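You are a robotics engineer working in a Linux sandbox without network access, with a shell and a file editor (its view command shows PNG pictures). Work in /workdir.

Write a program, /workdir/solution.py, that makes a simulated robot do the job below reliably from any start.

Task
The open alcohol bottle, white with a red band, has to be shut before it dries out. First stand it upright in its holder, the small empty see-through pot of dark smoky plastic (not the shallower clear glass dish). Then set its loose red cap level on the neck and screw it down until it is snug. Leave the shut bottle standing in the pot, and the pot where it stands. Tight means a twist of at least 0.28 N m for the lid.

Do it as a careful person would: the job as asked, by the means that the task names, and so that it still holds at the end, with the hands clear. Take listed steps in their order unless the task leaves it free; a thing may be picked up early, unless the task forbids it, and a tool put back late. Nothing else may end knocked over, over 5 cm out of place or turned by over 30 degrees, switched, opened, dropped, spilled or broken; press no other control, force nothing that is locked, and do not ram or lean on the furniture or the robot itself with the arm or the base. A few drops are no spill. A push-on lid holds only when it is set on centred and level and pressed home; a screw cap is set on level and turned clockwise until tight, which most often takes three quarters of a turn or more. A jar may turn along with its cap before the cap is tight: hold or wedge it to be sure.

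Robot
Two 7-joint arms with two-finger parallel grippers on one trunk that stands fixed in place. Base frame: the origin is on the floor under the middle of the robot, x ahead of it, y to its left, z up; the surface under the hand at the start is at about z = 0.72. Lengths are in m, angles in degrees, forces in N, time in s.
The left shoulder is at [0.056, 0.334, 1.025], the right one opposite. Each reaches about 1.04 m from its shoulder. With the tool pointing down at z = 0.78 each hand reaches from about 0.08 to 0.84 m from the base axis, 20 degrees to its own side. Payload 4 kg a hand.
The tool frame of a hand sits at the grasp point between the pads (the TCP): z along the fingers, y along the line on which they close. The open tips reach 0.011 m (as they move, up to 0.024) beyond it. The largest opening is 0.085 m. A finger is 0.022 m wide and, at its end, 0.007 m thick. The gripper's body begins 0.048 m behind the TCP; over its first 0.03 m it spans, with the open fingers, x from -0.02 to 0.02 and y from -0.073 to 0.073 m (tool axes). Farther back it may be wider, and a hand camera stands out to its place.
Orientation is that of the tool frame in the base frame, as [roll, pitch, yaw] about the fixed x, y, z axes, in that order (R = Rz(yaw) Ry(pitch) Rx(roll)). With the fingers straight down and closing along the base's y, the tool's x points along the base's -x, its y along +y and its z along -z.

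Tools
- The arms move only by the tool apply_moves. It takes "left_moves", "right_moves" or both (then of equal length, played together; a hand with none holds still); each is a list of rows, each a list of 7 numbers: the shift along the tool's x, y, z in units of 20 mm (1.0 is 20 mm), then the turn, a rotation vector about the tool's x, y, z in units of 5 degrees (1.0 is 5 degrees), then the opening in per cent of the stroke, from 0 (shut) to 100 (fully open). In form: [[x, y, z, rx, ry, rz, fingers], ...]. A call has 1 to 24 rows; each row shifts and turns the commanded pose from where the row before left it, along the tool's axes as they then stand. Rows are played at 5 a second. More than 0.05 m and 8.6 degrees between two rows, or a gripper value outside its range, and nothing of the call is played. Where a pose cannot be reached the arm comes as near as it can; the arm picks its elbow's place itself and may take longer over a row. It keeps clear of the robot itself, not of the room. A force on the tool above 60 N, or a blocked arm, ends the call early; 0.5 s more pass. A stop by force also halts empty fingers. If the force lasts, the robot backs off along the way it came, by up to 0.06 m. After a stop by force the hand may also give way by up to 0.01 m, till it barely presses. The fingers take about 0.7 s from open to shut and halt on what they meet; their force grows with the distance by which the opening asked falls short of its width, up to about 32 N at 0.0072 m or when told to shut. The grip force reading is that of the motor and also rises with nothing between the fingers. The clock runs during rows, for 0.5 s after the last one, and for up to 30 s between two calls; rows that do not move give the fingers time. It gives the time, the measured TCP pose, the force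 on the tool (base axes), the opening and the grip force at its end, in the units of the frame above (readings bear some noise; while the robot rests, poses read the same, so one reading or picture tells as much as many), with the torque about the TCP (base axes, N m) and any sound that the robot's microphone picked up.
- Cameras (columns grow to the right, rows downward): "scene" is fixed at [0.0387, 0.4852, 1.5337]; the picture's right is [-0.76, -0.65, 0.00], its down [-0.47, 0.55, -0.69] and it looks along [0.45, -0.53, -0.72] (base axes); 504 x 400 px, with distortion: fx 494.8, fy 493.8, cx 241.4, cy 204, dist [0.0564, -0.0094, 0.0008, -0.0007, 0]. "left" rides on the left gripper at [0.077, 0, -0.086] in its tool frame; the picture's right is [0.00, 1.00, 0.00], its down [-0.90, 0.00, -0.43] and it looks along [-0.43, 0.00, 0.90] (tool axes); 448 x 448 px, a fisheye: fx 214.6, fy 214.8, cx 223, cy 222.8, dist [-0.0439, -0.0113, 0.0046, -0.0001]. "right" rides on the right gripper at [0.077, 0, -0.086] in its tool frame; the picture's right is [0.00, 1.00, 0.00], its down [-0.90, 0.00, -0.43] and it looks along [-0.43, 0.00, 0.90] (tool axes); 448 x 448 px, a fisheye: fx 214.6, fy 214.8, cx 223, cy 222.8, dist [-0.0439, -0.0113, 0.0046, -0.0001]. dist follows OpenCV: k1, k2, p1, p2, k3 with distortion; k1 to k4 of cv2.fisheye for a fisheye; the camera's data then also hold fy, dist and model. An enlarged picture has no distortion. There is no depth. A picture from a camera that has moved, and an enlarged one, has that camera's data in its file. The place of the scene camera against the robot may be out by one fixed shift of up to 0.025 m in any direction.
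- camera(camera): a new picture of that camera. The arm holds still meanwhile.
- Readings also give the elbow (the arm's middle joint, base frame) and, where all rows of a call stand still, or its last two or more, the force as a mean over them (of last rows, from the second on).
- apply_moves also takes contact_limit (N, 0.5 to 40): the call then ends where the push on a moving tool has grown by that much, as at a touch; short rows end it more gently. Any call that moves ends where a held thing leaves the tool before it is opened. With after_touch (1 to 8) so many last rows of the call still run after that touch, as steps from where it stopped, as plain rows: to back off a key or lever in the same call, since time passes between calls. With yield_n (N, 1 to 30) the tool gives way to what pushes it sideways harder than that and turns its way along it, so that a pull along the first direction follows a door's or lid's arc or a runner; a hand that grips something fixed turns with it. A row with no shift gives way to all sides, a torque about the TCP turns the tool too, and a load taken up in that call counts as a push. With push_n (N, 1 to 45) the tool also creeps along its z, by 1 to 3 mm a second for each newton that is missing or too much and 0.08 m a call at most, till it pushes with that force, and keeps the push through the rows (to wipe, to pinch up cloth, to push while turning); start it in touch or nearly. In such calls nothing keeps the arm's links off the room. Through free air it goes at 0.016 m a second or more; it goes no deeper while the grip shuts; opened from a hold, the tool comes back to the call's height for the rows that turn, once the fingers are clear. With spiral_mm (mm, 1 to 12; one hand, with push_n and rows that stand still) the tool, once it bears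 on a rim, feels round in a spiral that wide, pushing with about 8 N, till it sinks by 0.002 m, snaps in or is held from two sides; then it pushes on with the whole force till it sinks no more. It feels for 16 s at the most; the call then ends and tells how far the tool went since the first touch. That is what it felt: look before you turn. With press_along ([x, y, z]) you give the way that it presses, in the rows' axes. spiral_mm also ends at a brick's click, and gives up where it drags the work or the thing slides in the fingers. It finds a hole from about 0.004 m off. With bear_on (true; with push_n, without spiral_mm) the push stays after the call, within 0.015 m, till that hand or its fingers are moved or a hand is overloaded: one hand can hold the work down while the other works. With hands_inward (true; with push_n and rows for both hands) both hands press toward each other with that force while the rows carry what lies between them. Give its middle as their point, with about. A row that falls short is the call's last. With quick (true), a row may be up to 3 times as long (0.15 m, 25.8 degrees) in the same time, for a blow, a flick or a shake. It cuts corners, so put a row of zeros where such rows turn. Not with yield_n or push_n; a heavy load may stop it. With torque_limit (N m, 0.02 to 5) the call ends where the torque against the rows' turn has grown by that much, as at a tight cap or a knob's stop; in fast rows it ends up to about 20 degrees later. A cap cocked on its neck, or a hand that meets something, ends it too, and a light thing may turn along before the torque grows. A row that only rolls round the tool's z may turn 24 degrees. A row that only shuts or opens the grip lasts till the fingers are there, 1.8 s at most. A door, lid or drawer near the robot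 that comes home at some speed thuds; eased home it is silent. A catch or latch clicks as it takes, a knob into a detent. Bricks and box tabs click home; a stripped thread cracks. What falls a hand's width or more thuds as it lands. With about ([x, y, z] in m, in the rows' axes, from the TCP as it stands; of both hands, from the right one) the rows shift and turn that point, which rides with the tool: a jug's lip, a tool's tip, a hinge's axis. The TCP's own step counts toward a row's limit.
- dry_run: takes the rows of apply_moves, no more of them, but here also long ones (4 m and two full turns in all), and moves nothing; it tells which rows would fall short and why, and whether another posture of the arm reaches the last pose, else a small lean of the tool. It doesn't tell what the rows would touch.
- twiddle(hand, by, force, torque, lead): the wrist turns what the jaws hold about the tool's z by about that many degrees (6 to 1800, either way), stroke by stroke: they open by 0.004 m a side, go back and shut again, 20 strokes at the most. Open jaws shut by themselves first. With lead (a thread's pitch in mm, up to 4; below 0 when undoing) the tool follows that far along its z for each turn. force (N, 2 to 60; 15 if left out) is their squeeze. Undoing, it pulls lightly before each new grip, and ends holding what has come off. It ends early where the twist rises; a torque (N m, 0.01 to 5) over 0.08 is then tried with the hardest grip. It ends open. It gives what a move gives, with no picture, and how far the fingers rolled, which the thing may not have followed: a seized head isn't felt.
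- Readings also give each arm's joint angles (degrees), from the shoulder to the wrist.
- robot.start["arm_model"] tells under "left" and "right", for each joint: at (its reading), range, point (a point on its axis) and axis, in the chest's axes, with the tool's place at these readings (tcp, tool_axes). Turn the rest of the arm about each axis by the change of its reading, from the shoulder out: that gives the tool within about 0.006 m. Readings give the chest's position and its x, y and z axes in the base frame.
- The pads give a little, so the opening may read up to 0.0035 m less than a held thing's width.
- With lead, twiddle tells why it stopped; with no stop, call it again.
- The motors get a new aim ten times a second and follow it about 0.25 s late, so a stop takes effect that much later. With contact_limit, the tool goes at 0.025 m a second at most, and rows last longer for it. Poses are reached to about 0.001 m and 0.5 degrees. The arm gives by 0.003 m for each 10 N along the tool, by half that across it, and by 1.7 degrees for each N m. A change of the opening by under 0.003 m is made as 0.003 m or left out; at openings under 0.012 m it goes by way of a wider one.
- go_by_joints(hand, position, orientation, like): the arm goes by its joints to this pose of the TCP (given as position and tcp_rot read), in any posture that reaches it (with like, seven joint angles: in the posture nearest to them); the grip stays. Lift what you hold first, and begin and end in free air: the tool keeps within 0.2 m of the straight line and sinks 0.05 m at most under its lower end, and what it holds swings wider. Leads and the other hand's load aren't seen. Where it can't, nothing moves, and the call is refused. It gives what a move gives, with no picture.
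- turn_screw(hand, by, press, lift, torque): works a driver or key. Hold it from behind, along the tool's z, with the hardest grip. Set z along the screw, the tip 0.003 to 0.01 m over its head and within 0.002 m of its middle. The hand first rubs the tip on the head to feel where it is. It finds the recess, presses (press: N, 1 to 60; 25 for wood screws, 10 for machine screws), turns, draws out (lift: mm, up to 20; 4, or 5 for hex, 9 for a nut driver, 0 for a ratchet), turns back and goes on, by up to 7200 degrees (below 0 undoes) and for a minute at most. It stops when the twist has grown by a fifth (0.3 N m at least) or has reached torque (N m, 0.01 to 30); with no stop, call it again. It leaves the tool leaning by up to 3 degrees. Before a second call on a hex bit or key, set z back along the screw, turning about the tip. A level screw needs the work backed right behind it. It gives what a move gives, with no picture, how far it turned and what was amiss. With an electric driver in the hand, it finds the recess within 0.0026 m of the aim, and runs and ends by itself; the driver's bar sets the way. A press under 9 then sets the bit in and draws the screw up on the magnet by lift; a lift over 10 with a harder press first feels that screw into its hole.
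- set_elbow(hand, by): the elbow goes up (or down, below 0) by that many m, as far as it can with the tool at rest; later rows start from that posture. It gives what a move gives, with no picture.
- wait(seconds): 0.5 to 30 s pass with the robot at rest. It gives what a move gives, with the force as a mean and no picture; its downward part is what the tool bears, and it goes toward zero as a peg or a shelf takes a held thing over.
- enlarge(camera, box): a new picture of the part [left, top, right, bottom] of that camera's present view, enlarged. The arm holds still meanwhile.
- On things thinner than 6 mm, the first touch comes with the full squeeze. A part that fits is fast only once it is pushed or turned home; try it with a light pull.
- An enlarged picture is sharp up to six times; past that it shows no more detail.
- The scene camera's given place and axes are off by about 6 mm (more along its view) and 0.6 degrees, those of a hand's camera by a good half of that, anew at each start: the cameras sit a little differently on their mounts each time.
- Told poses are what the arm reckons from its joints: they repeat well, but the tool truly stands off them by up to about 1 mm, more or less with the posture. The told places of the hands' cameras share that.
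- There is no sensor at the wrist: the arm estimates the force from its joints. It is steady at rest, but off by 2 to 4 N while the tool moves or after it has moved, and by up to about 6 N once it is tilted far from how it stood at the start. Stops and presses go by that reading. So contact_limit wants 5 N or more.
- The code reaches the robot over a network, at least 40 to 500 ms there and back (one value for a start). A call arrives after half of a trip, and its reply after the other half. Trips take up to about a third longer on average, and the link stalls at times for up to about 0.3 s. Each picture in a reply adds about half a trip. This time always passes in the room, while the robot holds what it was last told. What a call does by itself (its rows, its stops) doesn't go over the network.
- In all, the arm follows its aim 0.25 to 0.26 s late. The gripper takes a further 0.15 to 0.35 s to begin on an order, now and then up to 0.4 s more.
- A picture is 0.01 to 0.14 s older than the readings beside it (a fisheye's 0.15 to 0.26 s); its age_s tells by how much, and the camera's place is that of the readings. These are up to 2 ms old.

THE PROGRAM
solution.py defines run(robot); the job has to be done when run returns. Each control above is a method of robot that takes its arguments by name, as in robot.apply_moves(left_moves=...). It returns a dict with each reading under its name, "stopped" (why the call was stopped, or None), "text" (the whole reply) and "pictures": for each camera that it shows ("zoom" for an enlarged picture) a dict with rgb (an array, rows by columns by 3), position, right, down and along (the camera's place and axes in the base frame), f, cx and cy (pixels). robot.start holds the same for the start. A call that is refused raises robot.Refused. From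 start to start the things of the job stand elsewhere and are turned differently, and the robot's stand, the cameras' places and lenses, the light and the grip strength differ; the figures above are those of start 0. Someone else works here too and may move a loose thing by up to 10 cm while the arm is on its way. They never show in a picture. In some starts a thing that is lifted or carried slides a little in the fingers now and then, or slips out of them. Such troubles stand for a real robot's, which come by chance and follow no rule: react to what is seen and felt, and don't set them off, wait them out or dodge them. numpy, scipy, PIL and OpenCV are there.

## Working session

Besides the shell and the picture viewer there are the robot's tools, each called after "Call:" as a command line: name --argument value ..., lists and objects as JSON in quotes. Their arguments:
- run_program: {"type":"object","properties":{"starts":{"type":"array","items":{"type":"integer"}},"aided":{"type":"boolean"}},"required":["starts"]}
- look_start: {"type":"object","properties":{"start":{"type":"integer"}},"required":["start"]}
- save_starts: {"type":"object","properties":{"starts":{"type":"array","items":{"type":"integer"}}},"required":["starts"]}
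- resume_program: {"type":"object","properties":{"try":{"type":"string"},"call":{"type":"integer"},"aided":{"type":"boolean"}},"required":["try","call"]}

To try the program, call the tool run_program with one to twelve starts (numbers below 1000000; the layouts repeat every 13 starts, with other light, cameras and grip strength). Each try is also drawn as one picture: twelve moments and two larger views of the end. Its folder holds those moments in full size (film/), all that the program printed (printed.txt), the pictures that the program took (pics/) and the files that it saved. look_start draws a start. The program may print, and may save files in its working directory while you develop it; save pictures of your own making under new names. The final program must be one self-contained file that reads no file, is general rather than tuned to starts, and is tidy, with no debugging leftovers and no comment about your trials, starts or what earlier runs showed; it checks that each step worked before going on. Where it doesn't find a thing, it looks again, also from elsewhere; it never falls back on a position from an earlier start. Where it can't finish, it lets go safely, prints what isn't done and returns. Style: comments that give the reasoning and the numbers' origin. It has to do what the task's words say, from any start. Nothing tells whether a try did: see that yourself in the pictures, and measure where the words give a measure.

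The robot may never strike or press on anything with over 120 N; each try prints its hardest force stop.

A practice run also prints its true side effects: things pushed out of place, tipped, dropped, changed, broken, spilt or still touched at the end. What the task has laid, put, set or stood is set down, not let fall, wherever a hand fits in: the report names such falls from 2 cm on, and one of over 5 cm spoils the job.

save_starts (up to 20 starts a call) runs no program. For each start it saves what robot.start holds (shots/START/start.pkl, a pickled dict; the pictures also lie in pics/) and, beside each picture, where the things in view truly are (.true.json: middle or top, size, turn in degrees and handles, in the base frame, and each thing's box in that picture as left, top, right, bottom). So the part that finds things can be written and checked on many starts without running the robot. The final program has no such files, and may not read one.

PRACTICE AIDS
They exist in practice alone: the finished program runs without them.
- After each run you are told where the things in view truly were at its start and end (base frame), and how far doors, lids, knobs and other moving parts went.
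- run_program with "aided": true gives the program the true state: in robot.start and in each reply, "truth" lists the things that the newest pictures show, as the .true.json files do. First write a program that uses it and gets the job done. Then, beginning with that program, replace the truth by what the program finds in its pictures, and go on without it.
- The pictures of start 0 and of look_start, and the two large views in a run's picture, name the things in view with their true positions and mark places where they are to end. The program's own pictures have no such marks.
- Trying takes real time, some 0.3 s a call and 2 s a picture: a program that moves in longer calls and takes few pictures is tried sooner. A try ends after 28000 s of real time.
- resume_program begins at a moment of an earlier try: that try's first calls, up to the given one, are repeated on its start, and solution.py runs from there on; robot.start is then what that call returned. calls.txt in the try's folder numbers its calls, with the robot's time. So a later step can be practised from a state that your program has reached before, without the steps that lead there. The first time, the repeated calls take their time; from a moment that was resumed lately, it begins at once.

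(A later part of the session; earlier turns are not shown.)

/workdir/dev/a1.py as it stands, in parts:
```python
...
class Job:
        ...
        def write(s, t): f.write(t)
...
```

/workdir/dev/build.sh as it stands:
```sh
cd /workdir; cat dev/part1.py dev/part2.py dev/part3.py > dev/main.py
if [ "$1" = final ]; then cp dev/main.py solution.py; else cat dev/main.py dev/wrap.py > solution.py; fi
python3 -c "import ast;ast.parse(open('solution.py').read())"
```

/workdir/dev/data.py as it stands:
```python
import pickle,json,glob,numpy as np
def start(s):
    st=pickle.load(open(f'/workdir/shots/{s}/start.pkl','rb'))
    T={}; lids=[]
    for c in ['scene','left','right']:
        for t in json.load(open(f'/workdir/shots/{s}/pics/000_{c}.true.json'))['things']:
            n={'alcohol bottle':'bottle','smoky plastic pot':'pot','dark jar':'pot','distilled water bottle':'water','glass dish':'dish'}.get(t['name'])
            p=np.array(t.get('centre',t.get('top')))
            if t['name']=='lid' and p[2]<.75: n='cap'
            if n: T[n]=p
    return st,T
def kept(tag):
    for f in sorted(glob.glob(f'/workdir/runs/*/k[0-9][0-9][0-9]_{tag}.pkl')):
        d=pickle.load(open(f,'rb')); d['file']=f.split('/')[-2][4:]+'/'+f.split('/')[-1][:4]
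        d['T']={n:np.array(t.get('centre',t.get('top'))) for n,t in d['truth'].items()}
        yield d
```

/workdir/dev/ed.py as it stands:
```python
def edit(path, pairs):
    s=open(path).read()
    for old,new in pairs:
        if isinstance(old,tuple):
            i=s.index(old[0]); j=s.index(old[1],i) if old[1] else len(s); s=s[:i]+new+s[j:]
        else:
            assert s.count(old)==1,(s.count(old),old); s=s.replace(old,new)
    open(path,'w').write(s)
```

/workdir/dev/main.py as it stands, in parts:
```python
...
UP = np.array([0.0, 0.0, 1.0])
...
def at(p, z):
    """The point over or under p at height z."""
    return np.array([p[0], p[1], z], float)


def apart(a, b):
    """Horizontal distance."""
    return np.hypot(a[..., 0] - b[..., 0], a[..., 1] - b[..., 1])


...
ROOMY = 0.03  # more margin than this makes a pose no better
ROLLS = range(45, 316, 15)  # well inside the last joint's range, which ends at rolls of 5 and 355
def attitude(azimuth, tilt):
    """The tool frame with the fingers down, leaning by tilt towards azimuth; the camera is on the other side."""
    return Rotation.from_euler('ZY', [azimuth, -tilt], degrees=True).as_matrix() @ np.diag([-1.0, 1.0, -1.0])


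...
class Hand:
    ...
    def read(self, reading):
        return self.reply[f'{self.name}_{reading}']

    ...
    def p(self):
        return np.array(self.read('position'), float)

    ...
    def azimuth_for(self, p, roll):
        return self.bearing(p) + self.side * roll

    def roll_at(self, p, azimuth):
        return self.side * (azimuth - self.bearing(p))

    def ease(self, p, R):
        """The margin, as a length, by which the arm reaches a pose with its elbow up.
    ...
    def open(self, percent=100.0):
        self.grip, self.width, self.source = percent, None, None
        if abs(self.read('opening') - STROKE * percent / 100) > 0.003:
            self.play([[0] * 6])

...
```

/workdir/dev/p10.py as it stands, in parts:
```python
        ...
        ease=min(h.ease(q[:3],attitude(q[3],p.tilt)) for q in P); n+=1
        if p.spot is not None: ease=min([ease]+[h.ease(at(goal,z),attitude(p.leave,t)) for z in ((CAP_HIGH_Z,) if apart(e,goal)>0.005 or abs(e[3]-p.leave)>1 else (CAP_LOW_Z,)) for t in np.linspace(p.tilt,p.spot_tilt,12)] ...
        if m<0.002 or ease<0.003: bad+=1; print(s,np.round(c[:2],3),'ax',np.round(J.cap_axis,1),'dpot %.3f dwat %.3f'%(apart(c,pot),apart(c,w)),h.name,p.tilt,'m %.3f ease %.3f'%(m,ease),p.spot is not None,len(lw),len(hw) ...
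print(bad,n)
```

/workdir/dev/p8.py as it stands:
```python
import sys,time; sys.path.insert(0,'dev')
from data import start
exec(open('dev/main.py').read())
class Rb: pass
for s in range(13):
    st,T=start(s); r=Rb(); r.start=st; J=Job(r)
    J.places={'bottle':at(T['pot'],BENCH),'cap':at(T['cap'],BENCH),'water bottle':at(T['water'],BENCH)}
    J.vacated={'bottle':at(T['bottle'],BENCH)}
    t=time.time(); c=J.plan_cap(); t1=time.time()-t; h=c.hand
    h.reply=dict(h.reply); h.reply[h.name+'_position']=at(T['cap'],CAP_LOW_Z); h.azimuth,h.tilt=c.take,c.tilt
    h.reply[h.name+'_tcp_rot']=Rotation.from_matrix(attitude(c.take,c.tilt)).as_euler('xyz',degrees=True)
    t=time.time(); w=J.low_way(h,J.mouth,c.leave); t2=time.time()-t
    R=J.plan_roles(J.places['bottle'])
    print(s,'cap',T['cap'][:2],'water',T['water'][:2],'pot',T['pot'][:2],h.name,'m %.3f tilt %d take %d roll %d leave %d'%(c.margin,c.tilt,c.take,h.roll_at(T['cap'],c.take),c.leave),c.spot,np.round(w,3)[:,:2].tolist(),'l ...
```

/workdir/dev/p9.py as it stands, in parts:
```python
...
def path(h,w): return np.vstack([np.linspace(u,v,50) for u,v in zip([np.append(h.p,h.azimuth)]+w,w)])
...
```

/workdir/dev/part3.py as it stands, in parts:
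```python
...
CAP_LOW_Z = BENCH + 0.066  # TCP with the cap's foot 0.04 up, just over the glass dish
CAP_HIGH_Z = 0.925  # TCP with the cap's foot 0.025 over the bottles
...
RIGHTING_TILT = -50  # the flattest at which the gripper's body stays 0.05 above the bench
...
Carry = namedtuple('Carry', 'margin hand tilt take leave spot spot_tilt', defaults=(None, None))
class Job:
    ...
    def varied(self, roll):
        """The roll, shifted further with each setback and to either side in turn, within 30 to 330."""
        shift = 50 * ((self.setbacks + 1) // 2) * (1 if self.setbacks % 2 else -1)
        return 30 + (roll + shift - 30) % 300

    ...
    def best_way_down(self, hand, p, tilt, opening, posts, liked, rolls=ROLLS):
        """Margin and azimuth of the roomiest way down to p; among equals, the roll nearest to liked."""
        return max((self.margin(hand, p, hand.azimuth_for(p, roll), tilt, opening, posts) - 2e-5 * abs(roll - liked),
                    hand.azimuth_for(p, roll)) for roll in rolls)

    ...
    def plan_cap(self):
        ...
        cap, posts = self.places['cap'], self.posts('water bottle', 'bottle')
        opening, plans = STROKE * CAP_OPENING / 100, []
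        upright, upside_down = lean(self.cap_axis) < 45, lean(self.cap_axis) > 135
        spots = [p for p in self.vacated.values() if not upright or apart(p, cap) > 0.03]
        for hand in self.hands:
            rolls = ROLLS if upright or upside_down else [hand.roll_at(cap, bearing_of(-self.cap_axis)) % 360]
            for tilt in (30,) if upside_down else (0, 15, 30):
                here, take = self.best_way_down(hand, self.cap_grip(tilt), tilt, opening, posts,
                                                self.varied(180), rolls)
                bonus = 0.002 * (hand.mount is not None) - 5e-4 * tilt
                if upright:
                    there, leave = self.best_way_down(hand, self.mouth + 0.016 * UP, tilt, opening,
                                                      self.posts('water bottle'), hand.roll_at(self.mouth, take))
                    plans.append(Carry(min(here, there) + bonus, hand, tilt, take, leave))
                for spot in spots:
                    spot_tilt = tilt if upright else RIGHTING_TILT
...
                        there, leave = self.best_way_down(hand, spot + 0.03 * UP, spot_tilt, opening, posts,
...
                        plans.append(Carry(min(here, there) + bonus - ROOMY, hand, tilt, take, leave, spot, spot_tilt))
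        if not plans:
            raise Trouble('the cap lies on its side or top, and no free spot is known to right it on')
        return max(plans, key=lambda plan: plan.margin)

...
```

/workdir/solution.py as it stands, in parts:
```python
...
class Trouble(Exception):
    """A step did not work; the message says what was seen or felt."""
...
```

Call:
run_program --starts '[40,26,30,34,37]' --aided true

```text
start 40: the program ran to its end; ended at 276 s after 202 calls; force stops 0; side effects: none; picture: runs/029_start40/film.png
truly, at the start (base frame, m): alcohol bottle middle [0.547, 0.075, 0.794], turned -26.0 degrees; dark jar top [0.397, 0.134, 0.724], turned -156.0 degrees; lid middle [0.568, -0.065, 0.863], turned -90.0 degrees; distilled water bottle middle [0.568, -0.065, 0.794], turned -90.0 degrees; red parts tray middle [0.583, -0.195, 0.729], turned 90.0 degrees; lid middle [0.47, -0.07, 0.728], turned 90.0 degrees; disc thermostat middle [0.558, -0.305, 0.729], turned 90.0 degrees; blue spare relay middle [0.611, -0.305, 0.732], turned 90.0 degrees; grey AA cell middle [0.55, -0.368, 0.731], turned 90.0 degrees; smoky plastic pot middle [0.397, 0.134, 0.745], turned -156.0 degrees; blue AA cell middle [0.578, -0.368, 0.731], turned 90.0 degrees; board scrubbing brush middle [0.602, 0.255, 0.728], turned 90.0 degrees; grey parts tray middle [0.583, -0.37, 0.729], turned 90.0 degrees; nine volt battery middle [0.615, -0.368, 0.733], turned 90.0 degrees; scorched short fuse middle [0.658, 0.258, 0.728], turned 97.0 degrees; yellow power board middle [0.686, 0.322, 0.753], turned 97.0 degrees
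truly, at the end (base frame, m): alcohol bottle middle [0.397, 0.133, 0.798], turned -129.0 degrees; lid middle [0.397, 0.133, 0.867], turned 172.0 degrees; lid middle [0.568, -0.065, 0.863], turned -90.0 degrees; smoky plastic pot middle [0.397, 0.134, 0.745], turned -156.0 degrees; distilled water bottle middle [0.568, -0.065, 0.794], turned -90.0 degrees; glass dish middle [0.632, 0.085, 0.737], turned 90.0 degrees; board scrubbing brush middle [0.602, 0.255, 0.728], turned 90.0 degrees; scorched short fuse middle [0.658, 0.258, 0.728], turned 97.0 degrees; rectifier diode middle [0.547, -0.432, 0.726], turned 90.0 degrees; red parts tray middle [0.583, -0.195, 0.729], turned 90.0 degrees; cement resistor middle [0.575, -0.432, 0.728], turned 90.0 degrees; brown ceramic fuse middle [0.602, -0.44, 0.727], turned 90.0 degrees; grey AA cell middle [0.55, -0.368, 0.731], turned 90.0 degrees; white ceramic fuse middle [0.622, -0.44, 0.727], turned 90.0 degrees; blue AA cell middle [0.578, -0.368, 0.731], turned 90.0 degrees; wire clip jaw middle [0.772, 0.135, 0.726], turned to -0.0 degrees (shut 0.0, open 26.0)
truly, parts that move: wire clip jaw turns from 0 (shut) to 26 (open) degrees: -0 at the start, -0 to -0 on the way, -0 at the end; sixth board button slides from 0 (shut) to 1 (open) mm: -0 at the start, -0 to -0 on the way, -0 at the end
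Setback: what the left hand held has slipped out of its grip.
The cap is tight, at a twist of about 0.52 N m.
Done: the shut bottle stands in its pot.

start 26: the program ran to its end; ended at 308 s after 212 calls; force stops 0; side effects: none; picture: runs/029_start26/film.png
truly, at the start (base frame, m): alcohol bottle middle [0.335, 0.121, 0.794], turned 101.0 degrees; dark jar top [0.463, 0.009, 0.724], turned -66.0 degrees; lid middle [0.484, -0.165, 0.863], turned -90.0 degrees; distilled water bottle middle [0.484, -0.165, 0.794], turned -90.0 degrees; lid middle [0.42, -0.17, 0.728], turned 90.0 degrees; red parts tray middle [0.499, -0.295, 0.729], turned 90.0 degrees; glass dish middle [0.582, -0.015, 0.737], turned 90.0 degrees; smoky plastic pot middle [0.463, 0.009, 0.745], turned -66.0 degrees; yellow power board middle [0.636, 0.222, 0.753], turned 97.0 degrees; blue spare relay middle [0.527, -0.405, 0.732], turned 90.0 degrees; new short pink fuse middle [0.499, -0.405, 0.727], turned 90.0 degrees; disc thermostat middle [0.474, -0.405, 0.729], turned 90.0 degrees; board scrubbing brush middle [0.552, 0.155, 0.728], turned 90.0 degrees; scorched short fuse middle [0.608, 0.158, 0.728], turned 97.0 degrees; transistor packet middle [0.791, -0.096, 0.752], turned 110.0 degrees; transistor packet middle [0.773, -0.096, 0.734], turned -90.0 degrees
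truly, at the end (base frame, m): alcohol bottle middle [0.463, 0.009, 0.798], turned 99.0 degrees; lid middle [0.463, 0.009, 0.867], turned 178.0 degrees; lid middle [0.484, -0.165, 0.863], turned -90.0 degrees; distilled water bottle middle [0.484, -0.165, 0.794], turned -90.0 degrees; smoky plastic pot middle [0.463, 0.009, 0.745], turned -66.0 degrees; glass dish middle [0.582, -0.015, 0.737], turned 90.0 degrees; board scrubbing brush middle [0.552, 0.155, 0.728], turned 90.0 degrees; cement resistor middle [0.491, -0.532, 0.728], turned 90.0 degrees; grey AA cell middle [0.466, -0.468, 0.731], turned 90.0 degrees; brown ceramic fuse middle [0.518, -0.54, 0.727], turned 90.0 degrees; blue AA cell middle [0.494, -0.468, 0.731], turned 90.0 degrees; white ceramic fuse middle [0.538, -0.54, 0.727], turned 90.0 degrees; grey parts tray middle [0.499, -0.47, 0.729], turned 90.0 degrees; red parts tray middle [0.499, -0.295, 0.729], turned 90.0 degrees; scorched short fuse middle [0.608, 0.158, 0.728], turned 97.0 degrees; nine volt battery middle [0.531, -0.468, 0.733], turned 90.0 degrees
truly, parts that move: wire clip jaw turns from 0 (shut) to 26 (open) degrees: -0 at the start, -0 to -0 on the way, -0 at the end; temperature dial turns from -120 (shut) to 120 (open) degrees: -120 at the start, -120 to -120 on the way, -120 at the end; sixth board button slides from 0 (shut) to 1 (open) mm: -0 at the start, -0 to -0 on the way, -0 at the end
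The cap is tight, at a twist of about 0.78 N m.
Done: the shut bottle stands in its pot.

start 30: the program ran to its end; ended at 283 s after 185 calls; force stops 0; side effects: none; picture: runs/029_start30/film.png
truly, at the start (base frame, m): alcohol bottle middle [0.31, 0.02, 0.794], turned 39.0 degrees; dark jar top [0.433, 0.148, 0.724], turned 40.0 degrees; lid middle [0.524, -0.165, 0.863], turned -90.0 degrees; smoky plastic pot middle [0.433, 0.148, 0.745], turned 40.0 degrees; distilled water bottle middle [0.524, -0.165, 0.794], turned -90.0 degrees; board scrubbing brush middle [0.552, 0.155, 0.728], turned 90.0 degrees; lid middle [0.42, -0.17, 0.728], turned 90.0 degrees; yellow power board middle [0.636, 0.222, 0.753], turned 97.0 degrees; glass dish middle [0.582, -0.015, 0.737], turned 90.0 degrees; red parts tray middle [0.539, -0.295, 0.729], turned 90.0 degrees; disc thermostat middle [0.514, -0.405, 0.729], turned 90.0 degrees; blue tape roll middle [0.713, 0.286, 0.735], turned 90.0 degrees; flux paste box middle [0.744, 0.151, 0.735], turned 138.0 degrees
truly, at the end (base frame, m): alcohol bottle middle [0.432, 0.15, 0.798], turned 55.0 degrees; lid middle [0.432, 0.15, 0.867], turned 170.0 degrees; smoky plastic pot middle [0.433, 0.148, 0.745], turned 40.0 degrees; board scrubbing brush middle [0.552, 0.155, 0.728], turned 90.0 degrees; lid middle [0.524, -0.165, 0.863], turned -90.0 degrees; glass dish middle [0.582, -0.015, 0.737], turned 90.0 degrees; distilled water bottle middle [0.524, -0.165, 0.794], turned -90.0 degrees; yellow power board middle [0.636, 0.222, 0.753], turned 97.0 degrees; cement resistor middle [0.531, -0.532, 0.728], turned 90.0 degrees; grey AA cell middle [0.506, -0.468, 0.731], turned 90.0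 degrees; blue AA cell middle [0.534, -0.468, 0.731], turned 90.0 degrees; brown ceramic fuse middle [0.558, -0.54, 0.727], turned 90.0 degrees; grey parts tray middle [0.539, -0.47, 0.729], turned 90.0 degrees; white ceramic fuse middle [0.578, -0.54, 0.727], turned 90.0 degrees; nine volt battery middle [0.571, -0.468, 0.733], turned 90.0 degrees; disc thermostat middle [0.514, -0.405, 0.729], turned 90.0 degrees
truly, parts that move: wire clip jaw turns from 0 (shut) to 26 (open) degrees: -0 at the start, -0 to -0 on the way, -0 at the end
The cap is tight, at a twist of about 0.55 N m.
Done: the shut bottle stands in its pot.

start 34: the program ran to its end; ended at 293 s after 206 calls; force stops 0; side effects: none; picture: runs/029_start34/film.png
truly, at the start (base frame, m): alcohol bottle middle [0.425, 0.073, 0.794], turned -160.0 degrees; dark jar top [0.321, 0.132, 0.724], turned 53.0 degrees; lid middle [0.471, -0.065, 0.863], turned -90.0 degrees; distilled water bottle middle [0.471, -0.065, 0.794], turned -90.0 degrees; red parts tray middle [0.486, -0.195, 0.729], turned 90.0 degrees; yellow power board middle [0.586, 0.322, 0.753], turned 96.0 degrees; blue spare relay middle [0.513, -0.305, 0.732], turned 90.0 degrees; board scrubbing brush middle [0.502, 0.255, 0.728], turned 90.0 degrees; new short pink fuse middle [0.486, -0.305, 0.727], turned 90.0 degrees; disc thermostat middle [0.461, -0.305, 0.729], turned 90.0 degrees; lid middle [0.37, -0.07, 0.728], turned 90.0 degrees; nine volt battery middle [0.518, -0.368, 0.733], turned 90.0 degrees; blue AA cell middle [0.481, -0.368, 0.731], turned 90.0 degrees; grey AA cell middle [0.453, -0.368, 0.731], turned 90.0 degrees; blue tape roll middle [0.664, 0.386, 0.735], turned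 90.0 degrees; grey parts tray middle [0.486, -0.37, 0.729], turned 90.0 degrees
truly, at the end (base frame, m): alcohol bottle middle [0.321, 0.133, 0.798], turned -171.0 degrees; lid middle [0.321, 0.133, 0.867], turned 171.0 degrees; smoky plastic pot middle [0.321, 0.132, 0.745], turned 53.0 degrees; lid middle [0.471, -0.065, 0.863], turned -90.0 degrees; distilled water bottle middle [0.471, -0.065, 0.794], turned -90.0 degrees; glass dish middle [0.532, 0.085, 0.737], turned 90.0 degrees; rectifier diode middle [0.45, -0.432, 0.726], turned 90.0 degrees; cement resistor middle [0.478, -0.432, 0.728], turned 90.0 degrees; board scrubbing brush middle [0.502, 0.255, 0.728], turned 90.0 degrees; brown ceramic fuse middle [0.505, -0.44, 0.727], turned 90.0 degrees; white ceramic fuse middle [0.525, -0.44, 0.727], turned 90.0 degrees; grey AA cell middle [0.453, -0.368, 0.731], turned 90.0 degrees; blue AA cell middle [0.481, -0.368, 0.731], turned 90.0 degrees; grey parts tray middle [0.486, -0.37, 0.729], turned 90.0 degrees; nine volt battery middle [0.518, -0.368, 0.733], turned 90.0 degrees; disc thermostat middle [0.461, -0.305, 0.729], turned 90.0 degrees
truly, parts that move: wire clip jaw turns from 0 (shut) to 26 (open) degrees: -0 at the start, -0 to -0 on the way, -0 at the end; temperature dial turns from -120 (shut) to 120 (open) degrees: -120 at the start, -120 to -120 on the way, -120 at the end
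The cap is tight, at a twist of about 0.41 N m.
Done: the shut bottle stands in its pot.

start 37: the program ran to its end; ended at 251 s after 198 calls; force stops 0; side effects: none; picture: runs/029_start37/film.png
truly, at the start (base frame, m): alcohol bottle middle [0.587, 0.005, 0.794], turned -170.0 degrees; dark jar top [0.408, 0.079, 0.724], turned 167.0 degrees; lid middle [0.635, -0.094, 0.863], turned -90.0 degrees; distilled water bottle middle [0.635, -0.094, 0.794], turned -90.0 degrees; board scrubbing brush middle [0.602, 0.255, 0.728], turned 90.0 degrees; lid middle [0.47, -0.07, 0.728], turned 90.0 degrees; disc thermostat middle [0.625, -0.334, 0.729], turned 90.0 degrees; red parts tray middle [0.65, -0.224, 0.729], turned 90.0 degrees; smoky plastic pot middle [0.408, 0.079, 0.745], turned 167.0 degrees; new short pink fuse middle [0.65, -0.334, 0.727], turned 90.0 degrees; scorched short fuse middle [0.658, 0.258, 0.728], turned 97.0 degrees; grey AA cell middle [0.617, -0.397, 0.731], turned 90.0 degrees; blue spare relay middle [0.678, -0.334, 0.732], turned 90.0 degrees; yellow power board middle [0.686, 0.322, 0.753], turned 97.0 degrees; glass dish middle [0.632, 0.085, 0.737], turned 90.0 degrees; blue AA cell middle [0.645, -0.397, 0.731], turned 90.0 degrees
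truly, at the end (base frame, m): alcohol bottle middle [0.408, 0.08, 0.798], turned -177.0 degrees; lid middle [0.408, 0.08, 0.867], turned 171.0 degrees; smoky plastic pot middle [0.408, 0.079, 0.745], turned 167.0 degrees; lid middle [0.635, -0.094, 0.863], turned -90.0 degrees; distilled water bottle middle [0.635, -0.094, 0.794], turned -90.0 degrees; glass dish middle [0.632, 0.085, 0.737], turned 90.0 degrees; board scrubbing brush middle [0.602, 0.255, 0.728], turned 90.0 degrees; rectifier diode middle [0.614, -0.461, 0.726], turned 90.0 degrees; cement resistor middle [0.642, -0.461, 0.728], turned 90.0 degrees; grey AA cell middle [0.617, -0.397, 0.731], turned 90.0 degrees
truly, parts that move: wire clip jaw turns from 0 (shut) to 26 (open) degrees: -0 at the start, -0 to -0 on the way, -0 at the end; range dial turns from 0 (shut) to 150 (open) degrees: -0 at the start, -0 to -0 on the way, -0 at the end
The cap is tight, at a twist of about 0.48 N m.
Done: the shut bottle stands in its pot.
```

```bash
cd /workdir && cat > dev/e_a.py <<'EOF'
import sys; sys.path.insert(0,'dev')
from ed import edit
edit('dev/part3.py', [
("""                for spot in spots:
                    spot_tilt = tilt if upright else RIGHTING_TILT
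                    there, leave = self.best_way_down(hand, spot + 0.03 * UP, spot_tilt, opening, posts,
                                                      hand.roll_at(spot, take))
                    plans.append(Carry(min(here, there) + bonus - ROOMY, hand, tilt, take, leave, spot, spot_tilt))
""",
"""                for spot in spots:
                    spot_tilt = tilt if upright else RIGHTING_TILT
                    # The hand changes its tilt only above the spot, so it has to get there with the old one.
                    arrivals = [roll for roll in ROLLS if hand.ease(
                        at(spot, CAP_HIGH_Z), attitude(hand.azimuth_for(spot, roll), tilt)) > 0.005]
                    if arrivals:
                        there, leave = self.best_way_down(hand, spot + 0.03 * UP, spot_tilt, opening, posts,
                                                          hand.roll_at(spot, take), arrivals)
                        plans.append(Carry(min(here, there) + bonus - ROOMY, hand, tilt, take, leave, spot, spot_tilt))
"""),
])
EOF
grep -c "arrivals" dev/part3.py; python3 dev/e_a.py; sh dev/build.sh; awk 'length>120' dev/main.py
python3 - <<'EOF'
s=open('/workdir/dev/p10.py').read()
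s=s.replace("n+=1\n","n+=1\n        if p.spot is not None: ease=min([ease]+[h.ease(at(goal,z),attitude(p.leave,t)) for z in ((CAP_HIGH_Z,) if apart(e,goal)>0.005 or abs(e[3]-p.leave)>1 else (CAP_LOW_Z,)) for t in np.linspace(p.tilt,p.spot_tilt,12)])\n")
open('/workdir/dev/p10.py','w').write(s)
EOF
timeout 500 python3 dev/p10.py | tail -40
```

```text
0
0 [0.54  0.018] ax [0.1 1.  0. ] dpot 0.077 dwat 0.192 right 0 m -0.011 ease 0.008 True 2 1
0 [ 0.428 -0.115] ax [ 1.  -0.3  0. ] dpot 0.129 dwat 0.075 right 0 m -0.013 ease 0.084 True 2 1
0 [ 0.531 -0.152] ax [0. 0. 1.] dpot 0.175 dwat 0.049 right 15 m -0.000 ease 0.065 False 2 1
1 [0.444 0.119] ax [0. 0. 1.] dpot 0.050 dwat 0.221 left 15 m 0.000 ease 0.111 False 2 1
2 [0.525 0.215] ax [-1.   0.2  0. ] dpot 0.096 dwat 0.348 left 0 m -0.003 ease 0.078 True 0 1
3 [0.392 0.274] ax [0. 0. 1.] dpot 0.055 dwat 0.411 right 15 m -0.003 ease 0.024 False 2 1
4 [ 0.526 -0.07 ] ax [-1.   0.1  0. ] dpot 0.237 dwat 0.095 right 0 m 0.000 ease 0.056 True 2 1
5 [0.543 0.345] ax [-0.1  1.   0. ] dpot 0.076 dwat 0.463 left 0 m -0.001 ease 0.094 True 2 1
6 [0.452 0.143] ax [0.7 0.7 0. ] dpot 0.055 dwat 0.269 left 0 m -0.020 ease 0.025 True 2 1
8 [ 0.478 -0.014] ax [0.5 0.8 0. ] dpot 0.214 dwat 0.052 right 15 m -0.000 ease 0.043 True 2 1
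9 [0.423 0.155] ax [-0.5  0.9  0. ] dpot 0.091 dwat 0.273 left 0 m -0.003 ease 0.076 True 2 1
9 [0.485 0.181] ax [-0.8  0.5  0. ] dpot 0.088 dwat 0.266 right 0 m -0.022 ease 0.007 True 2 1
10 [ 0.508 -0.055] ax [0. 0. 1.] dpot 0.497 dwat 0.043 left 15 m -0.007 ease 0.075 False 2 1
10 [0.395 0.386] ax [0. 0. 1.] dpot 0.050 dwat 0.476 left 15 m 0.001 ease 0.094 False 2 1
11 [0.402 0.003] ax [1.  0.1 0. ] dpot 0.076 dwat 0.252 right 0 m -0.014 ease 0.044 True 2 1
12 [0.442 0.208] ax [0.2 1.  0. ] dpot 0.069 dwat 0.369 right 0 m -0.028 ease 0.016 True 2 1
16 182
```

```bash
cd /workdir && cat > dev/e_b.py <<'EOF'
import sys; sys.path.insert(0,'dev')
from ed import edit
edit('dev/part3.py', [
("""                                                self.varied(180), rolls)
                bonus = 0.002 * (hand.mount is not None) - 5e-4 * tilt
""",
"""                                                self.varied(180), rolls)
                if here < -0.01:  # more than the slack of the hand's balls: it would push a bottle over
                    continue
                bonus = 0.002 * (hand.mount is not None) - 5e-4 * tilt
"""),
("raise Trouble('the cap lies on its side or top, and no free spot is known to right it on')",
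 "raise Trouble('there is no room to take the cap, or to right it')"),
])
EOF
python3 dev/e_b.py; sh dev/build.sh final; awk 'length>120' solution.py; python3 -m pyflakes solution.py 2>&1 | head; grep -n -i -E "trial|debug|start [0-9]|truth|pickle|open\(" solution.py | head -20; timeout 300 python3 dev/p8.py | tail -20; md5sum solution.py
```

```text
python3.13: No module named pyflakes
520:    def open(self, percent=100.0):
886:            hand.open(opening)
974:        hand.open()
999:            hand.open(CAP_OPENING)
1059:                hand.open(CAP_OPENING)
1076:        worker.open(CAP_OPENING)
1084:        holder.open()
1155:            worker.open(CAP_OPENING)
1180:            holder.open()
1182:        holder.open()
1199:        hand.open(100.0 if name == 'bottle' else max(hand.grip, CAP_OPENING))
0 cap [ 0.42 -0.17] water [ 0.484 -0.165] pot [0.463 0.009] left m 0.005 tilt 15 take 5 roll 60 leave 6 None [[0.377, -0.145], [0.422, -0.064]] left 0.084 | worker right -80 0.1 0.0
1 cap [ 0.47 -0.07] water [ 0.568 -0.065] pot [0.397 0.134] left m 0.021 tilt 15 take 45 roll 90 leave 44 None [[0.47, -0.07], [0.43, 0.041]] left 0.099 | worker right -85 0.1 0.1
2 cap [ 0.47 -0.07] water [ 0.635 -0.115] pot [0.452 0.279] left m 0.030 tilt 0 take 135 roll 180 leave 141 None [[0.47, -0.07], [0.457, 0.178]] left 0.101 | worker left 65 0.1 0.1
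3 cap [ 0.42 -0.12] water [ 0.524 -0.115] pot [0.439 0.247] left m 0.025 tilt 0 take 38 roll 90 leave 31 None [[0.42, -0.12], [0.434, 0.141]] left 0.106 | worker left 65 0.1 0.1
4 cap [ 0.42 -0.17] water [ 0.524 -0.165] pot [0.433 0.148] left m 0.025 tilt 0 take 50 roll 105 leave 48 None [[0.42, -0.17], [0.429, 0.051]] left 0.097 | worker right -80 0.1 0.1
5 cap [ 0.47 -0.12] water [ 0.598 -0.115] pot [0.476 0.381] left m 0.030 tilt 0 take 132 roll 180 leave 126 None [[0.47, -0.12], [0.475, 0.279]] left 0.102 | worker left 65 0.1 0.1
6 cap [ 0.42 -0.12] water [ 0.528 -0.115] pot [0.458 0.198] left m 0.028 tilt 0 take 38 roll 90 leave 41 None [[0.42, -0.12], [0.446, 0.101]] left 0.098 | worker left 70 0.1 0.1
7 cap [ 0.47 -0.07] water [ 0.635 -0.021] pot [0.532 0.334] left m 0.030 tilt 0 take 135 roll 180 leave 134 None [[0.47, -0.07], [0.516, 0.231]] left 0.104 | worker left 65 0.1 0.1
8 cap [ 0.37 -0.07] water [ 0.471 -0.065] pot [0.321 0.132] left m 0.022 tilt 0 take 52 roll 105 leave 52 None [[0.37, -0.07], [0.345, 0.033]] left 0.102 | worker right -95 0.1 0.1
9 cap [ 0.42 -0.12] water [ 0.585 -0.065] pot [0.426 0.246] left m 0.030 tilt 0 take 128 roll 180 leave 121 None [[0.42, -0.12], [0.424, 0.147]] left 0.099 | worker left 65 0.1 0.1
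10 cap [ 0.47 -0.07] water [ 0.549 -0.065] pot [0.412 0.433] left m 0.019 tilt 15 take 0 roll 45 leave 60 None [[0.47, -0.07], [0.425, 0.322]] left 0.112 | worker left 65 0.1 0.1
11 cap [ 0.47 -0.07] water [ 0.635 -0.094] pot [0.408 0.079] right m 0.030 tilt 0 take -147 roll 180 leave -145 None [[0.47, -0.07], [0.451, -0.025]] left 0.112 | worker right -85 0.1 0.1
12 cap [ 0.47 -0.17] water [ 0.635 -0.106] pot [0.45  0.277] left m 0.020 tilt 15 take 249 roll 300 leave 246 None [[0.513, -0.195], [0.468, 0.141]] left 0.137 | worker left 65 0.1 0.1
4cb4197e1f3659e3a87dc4a1dbd74ee1  solution.py
```

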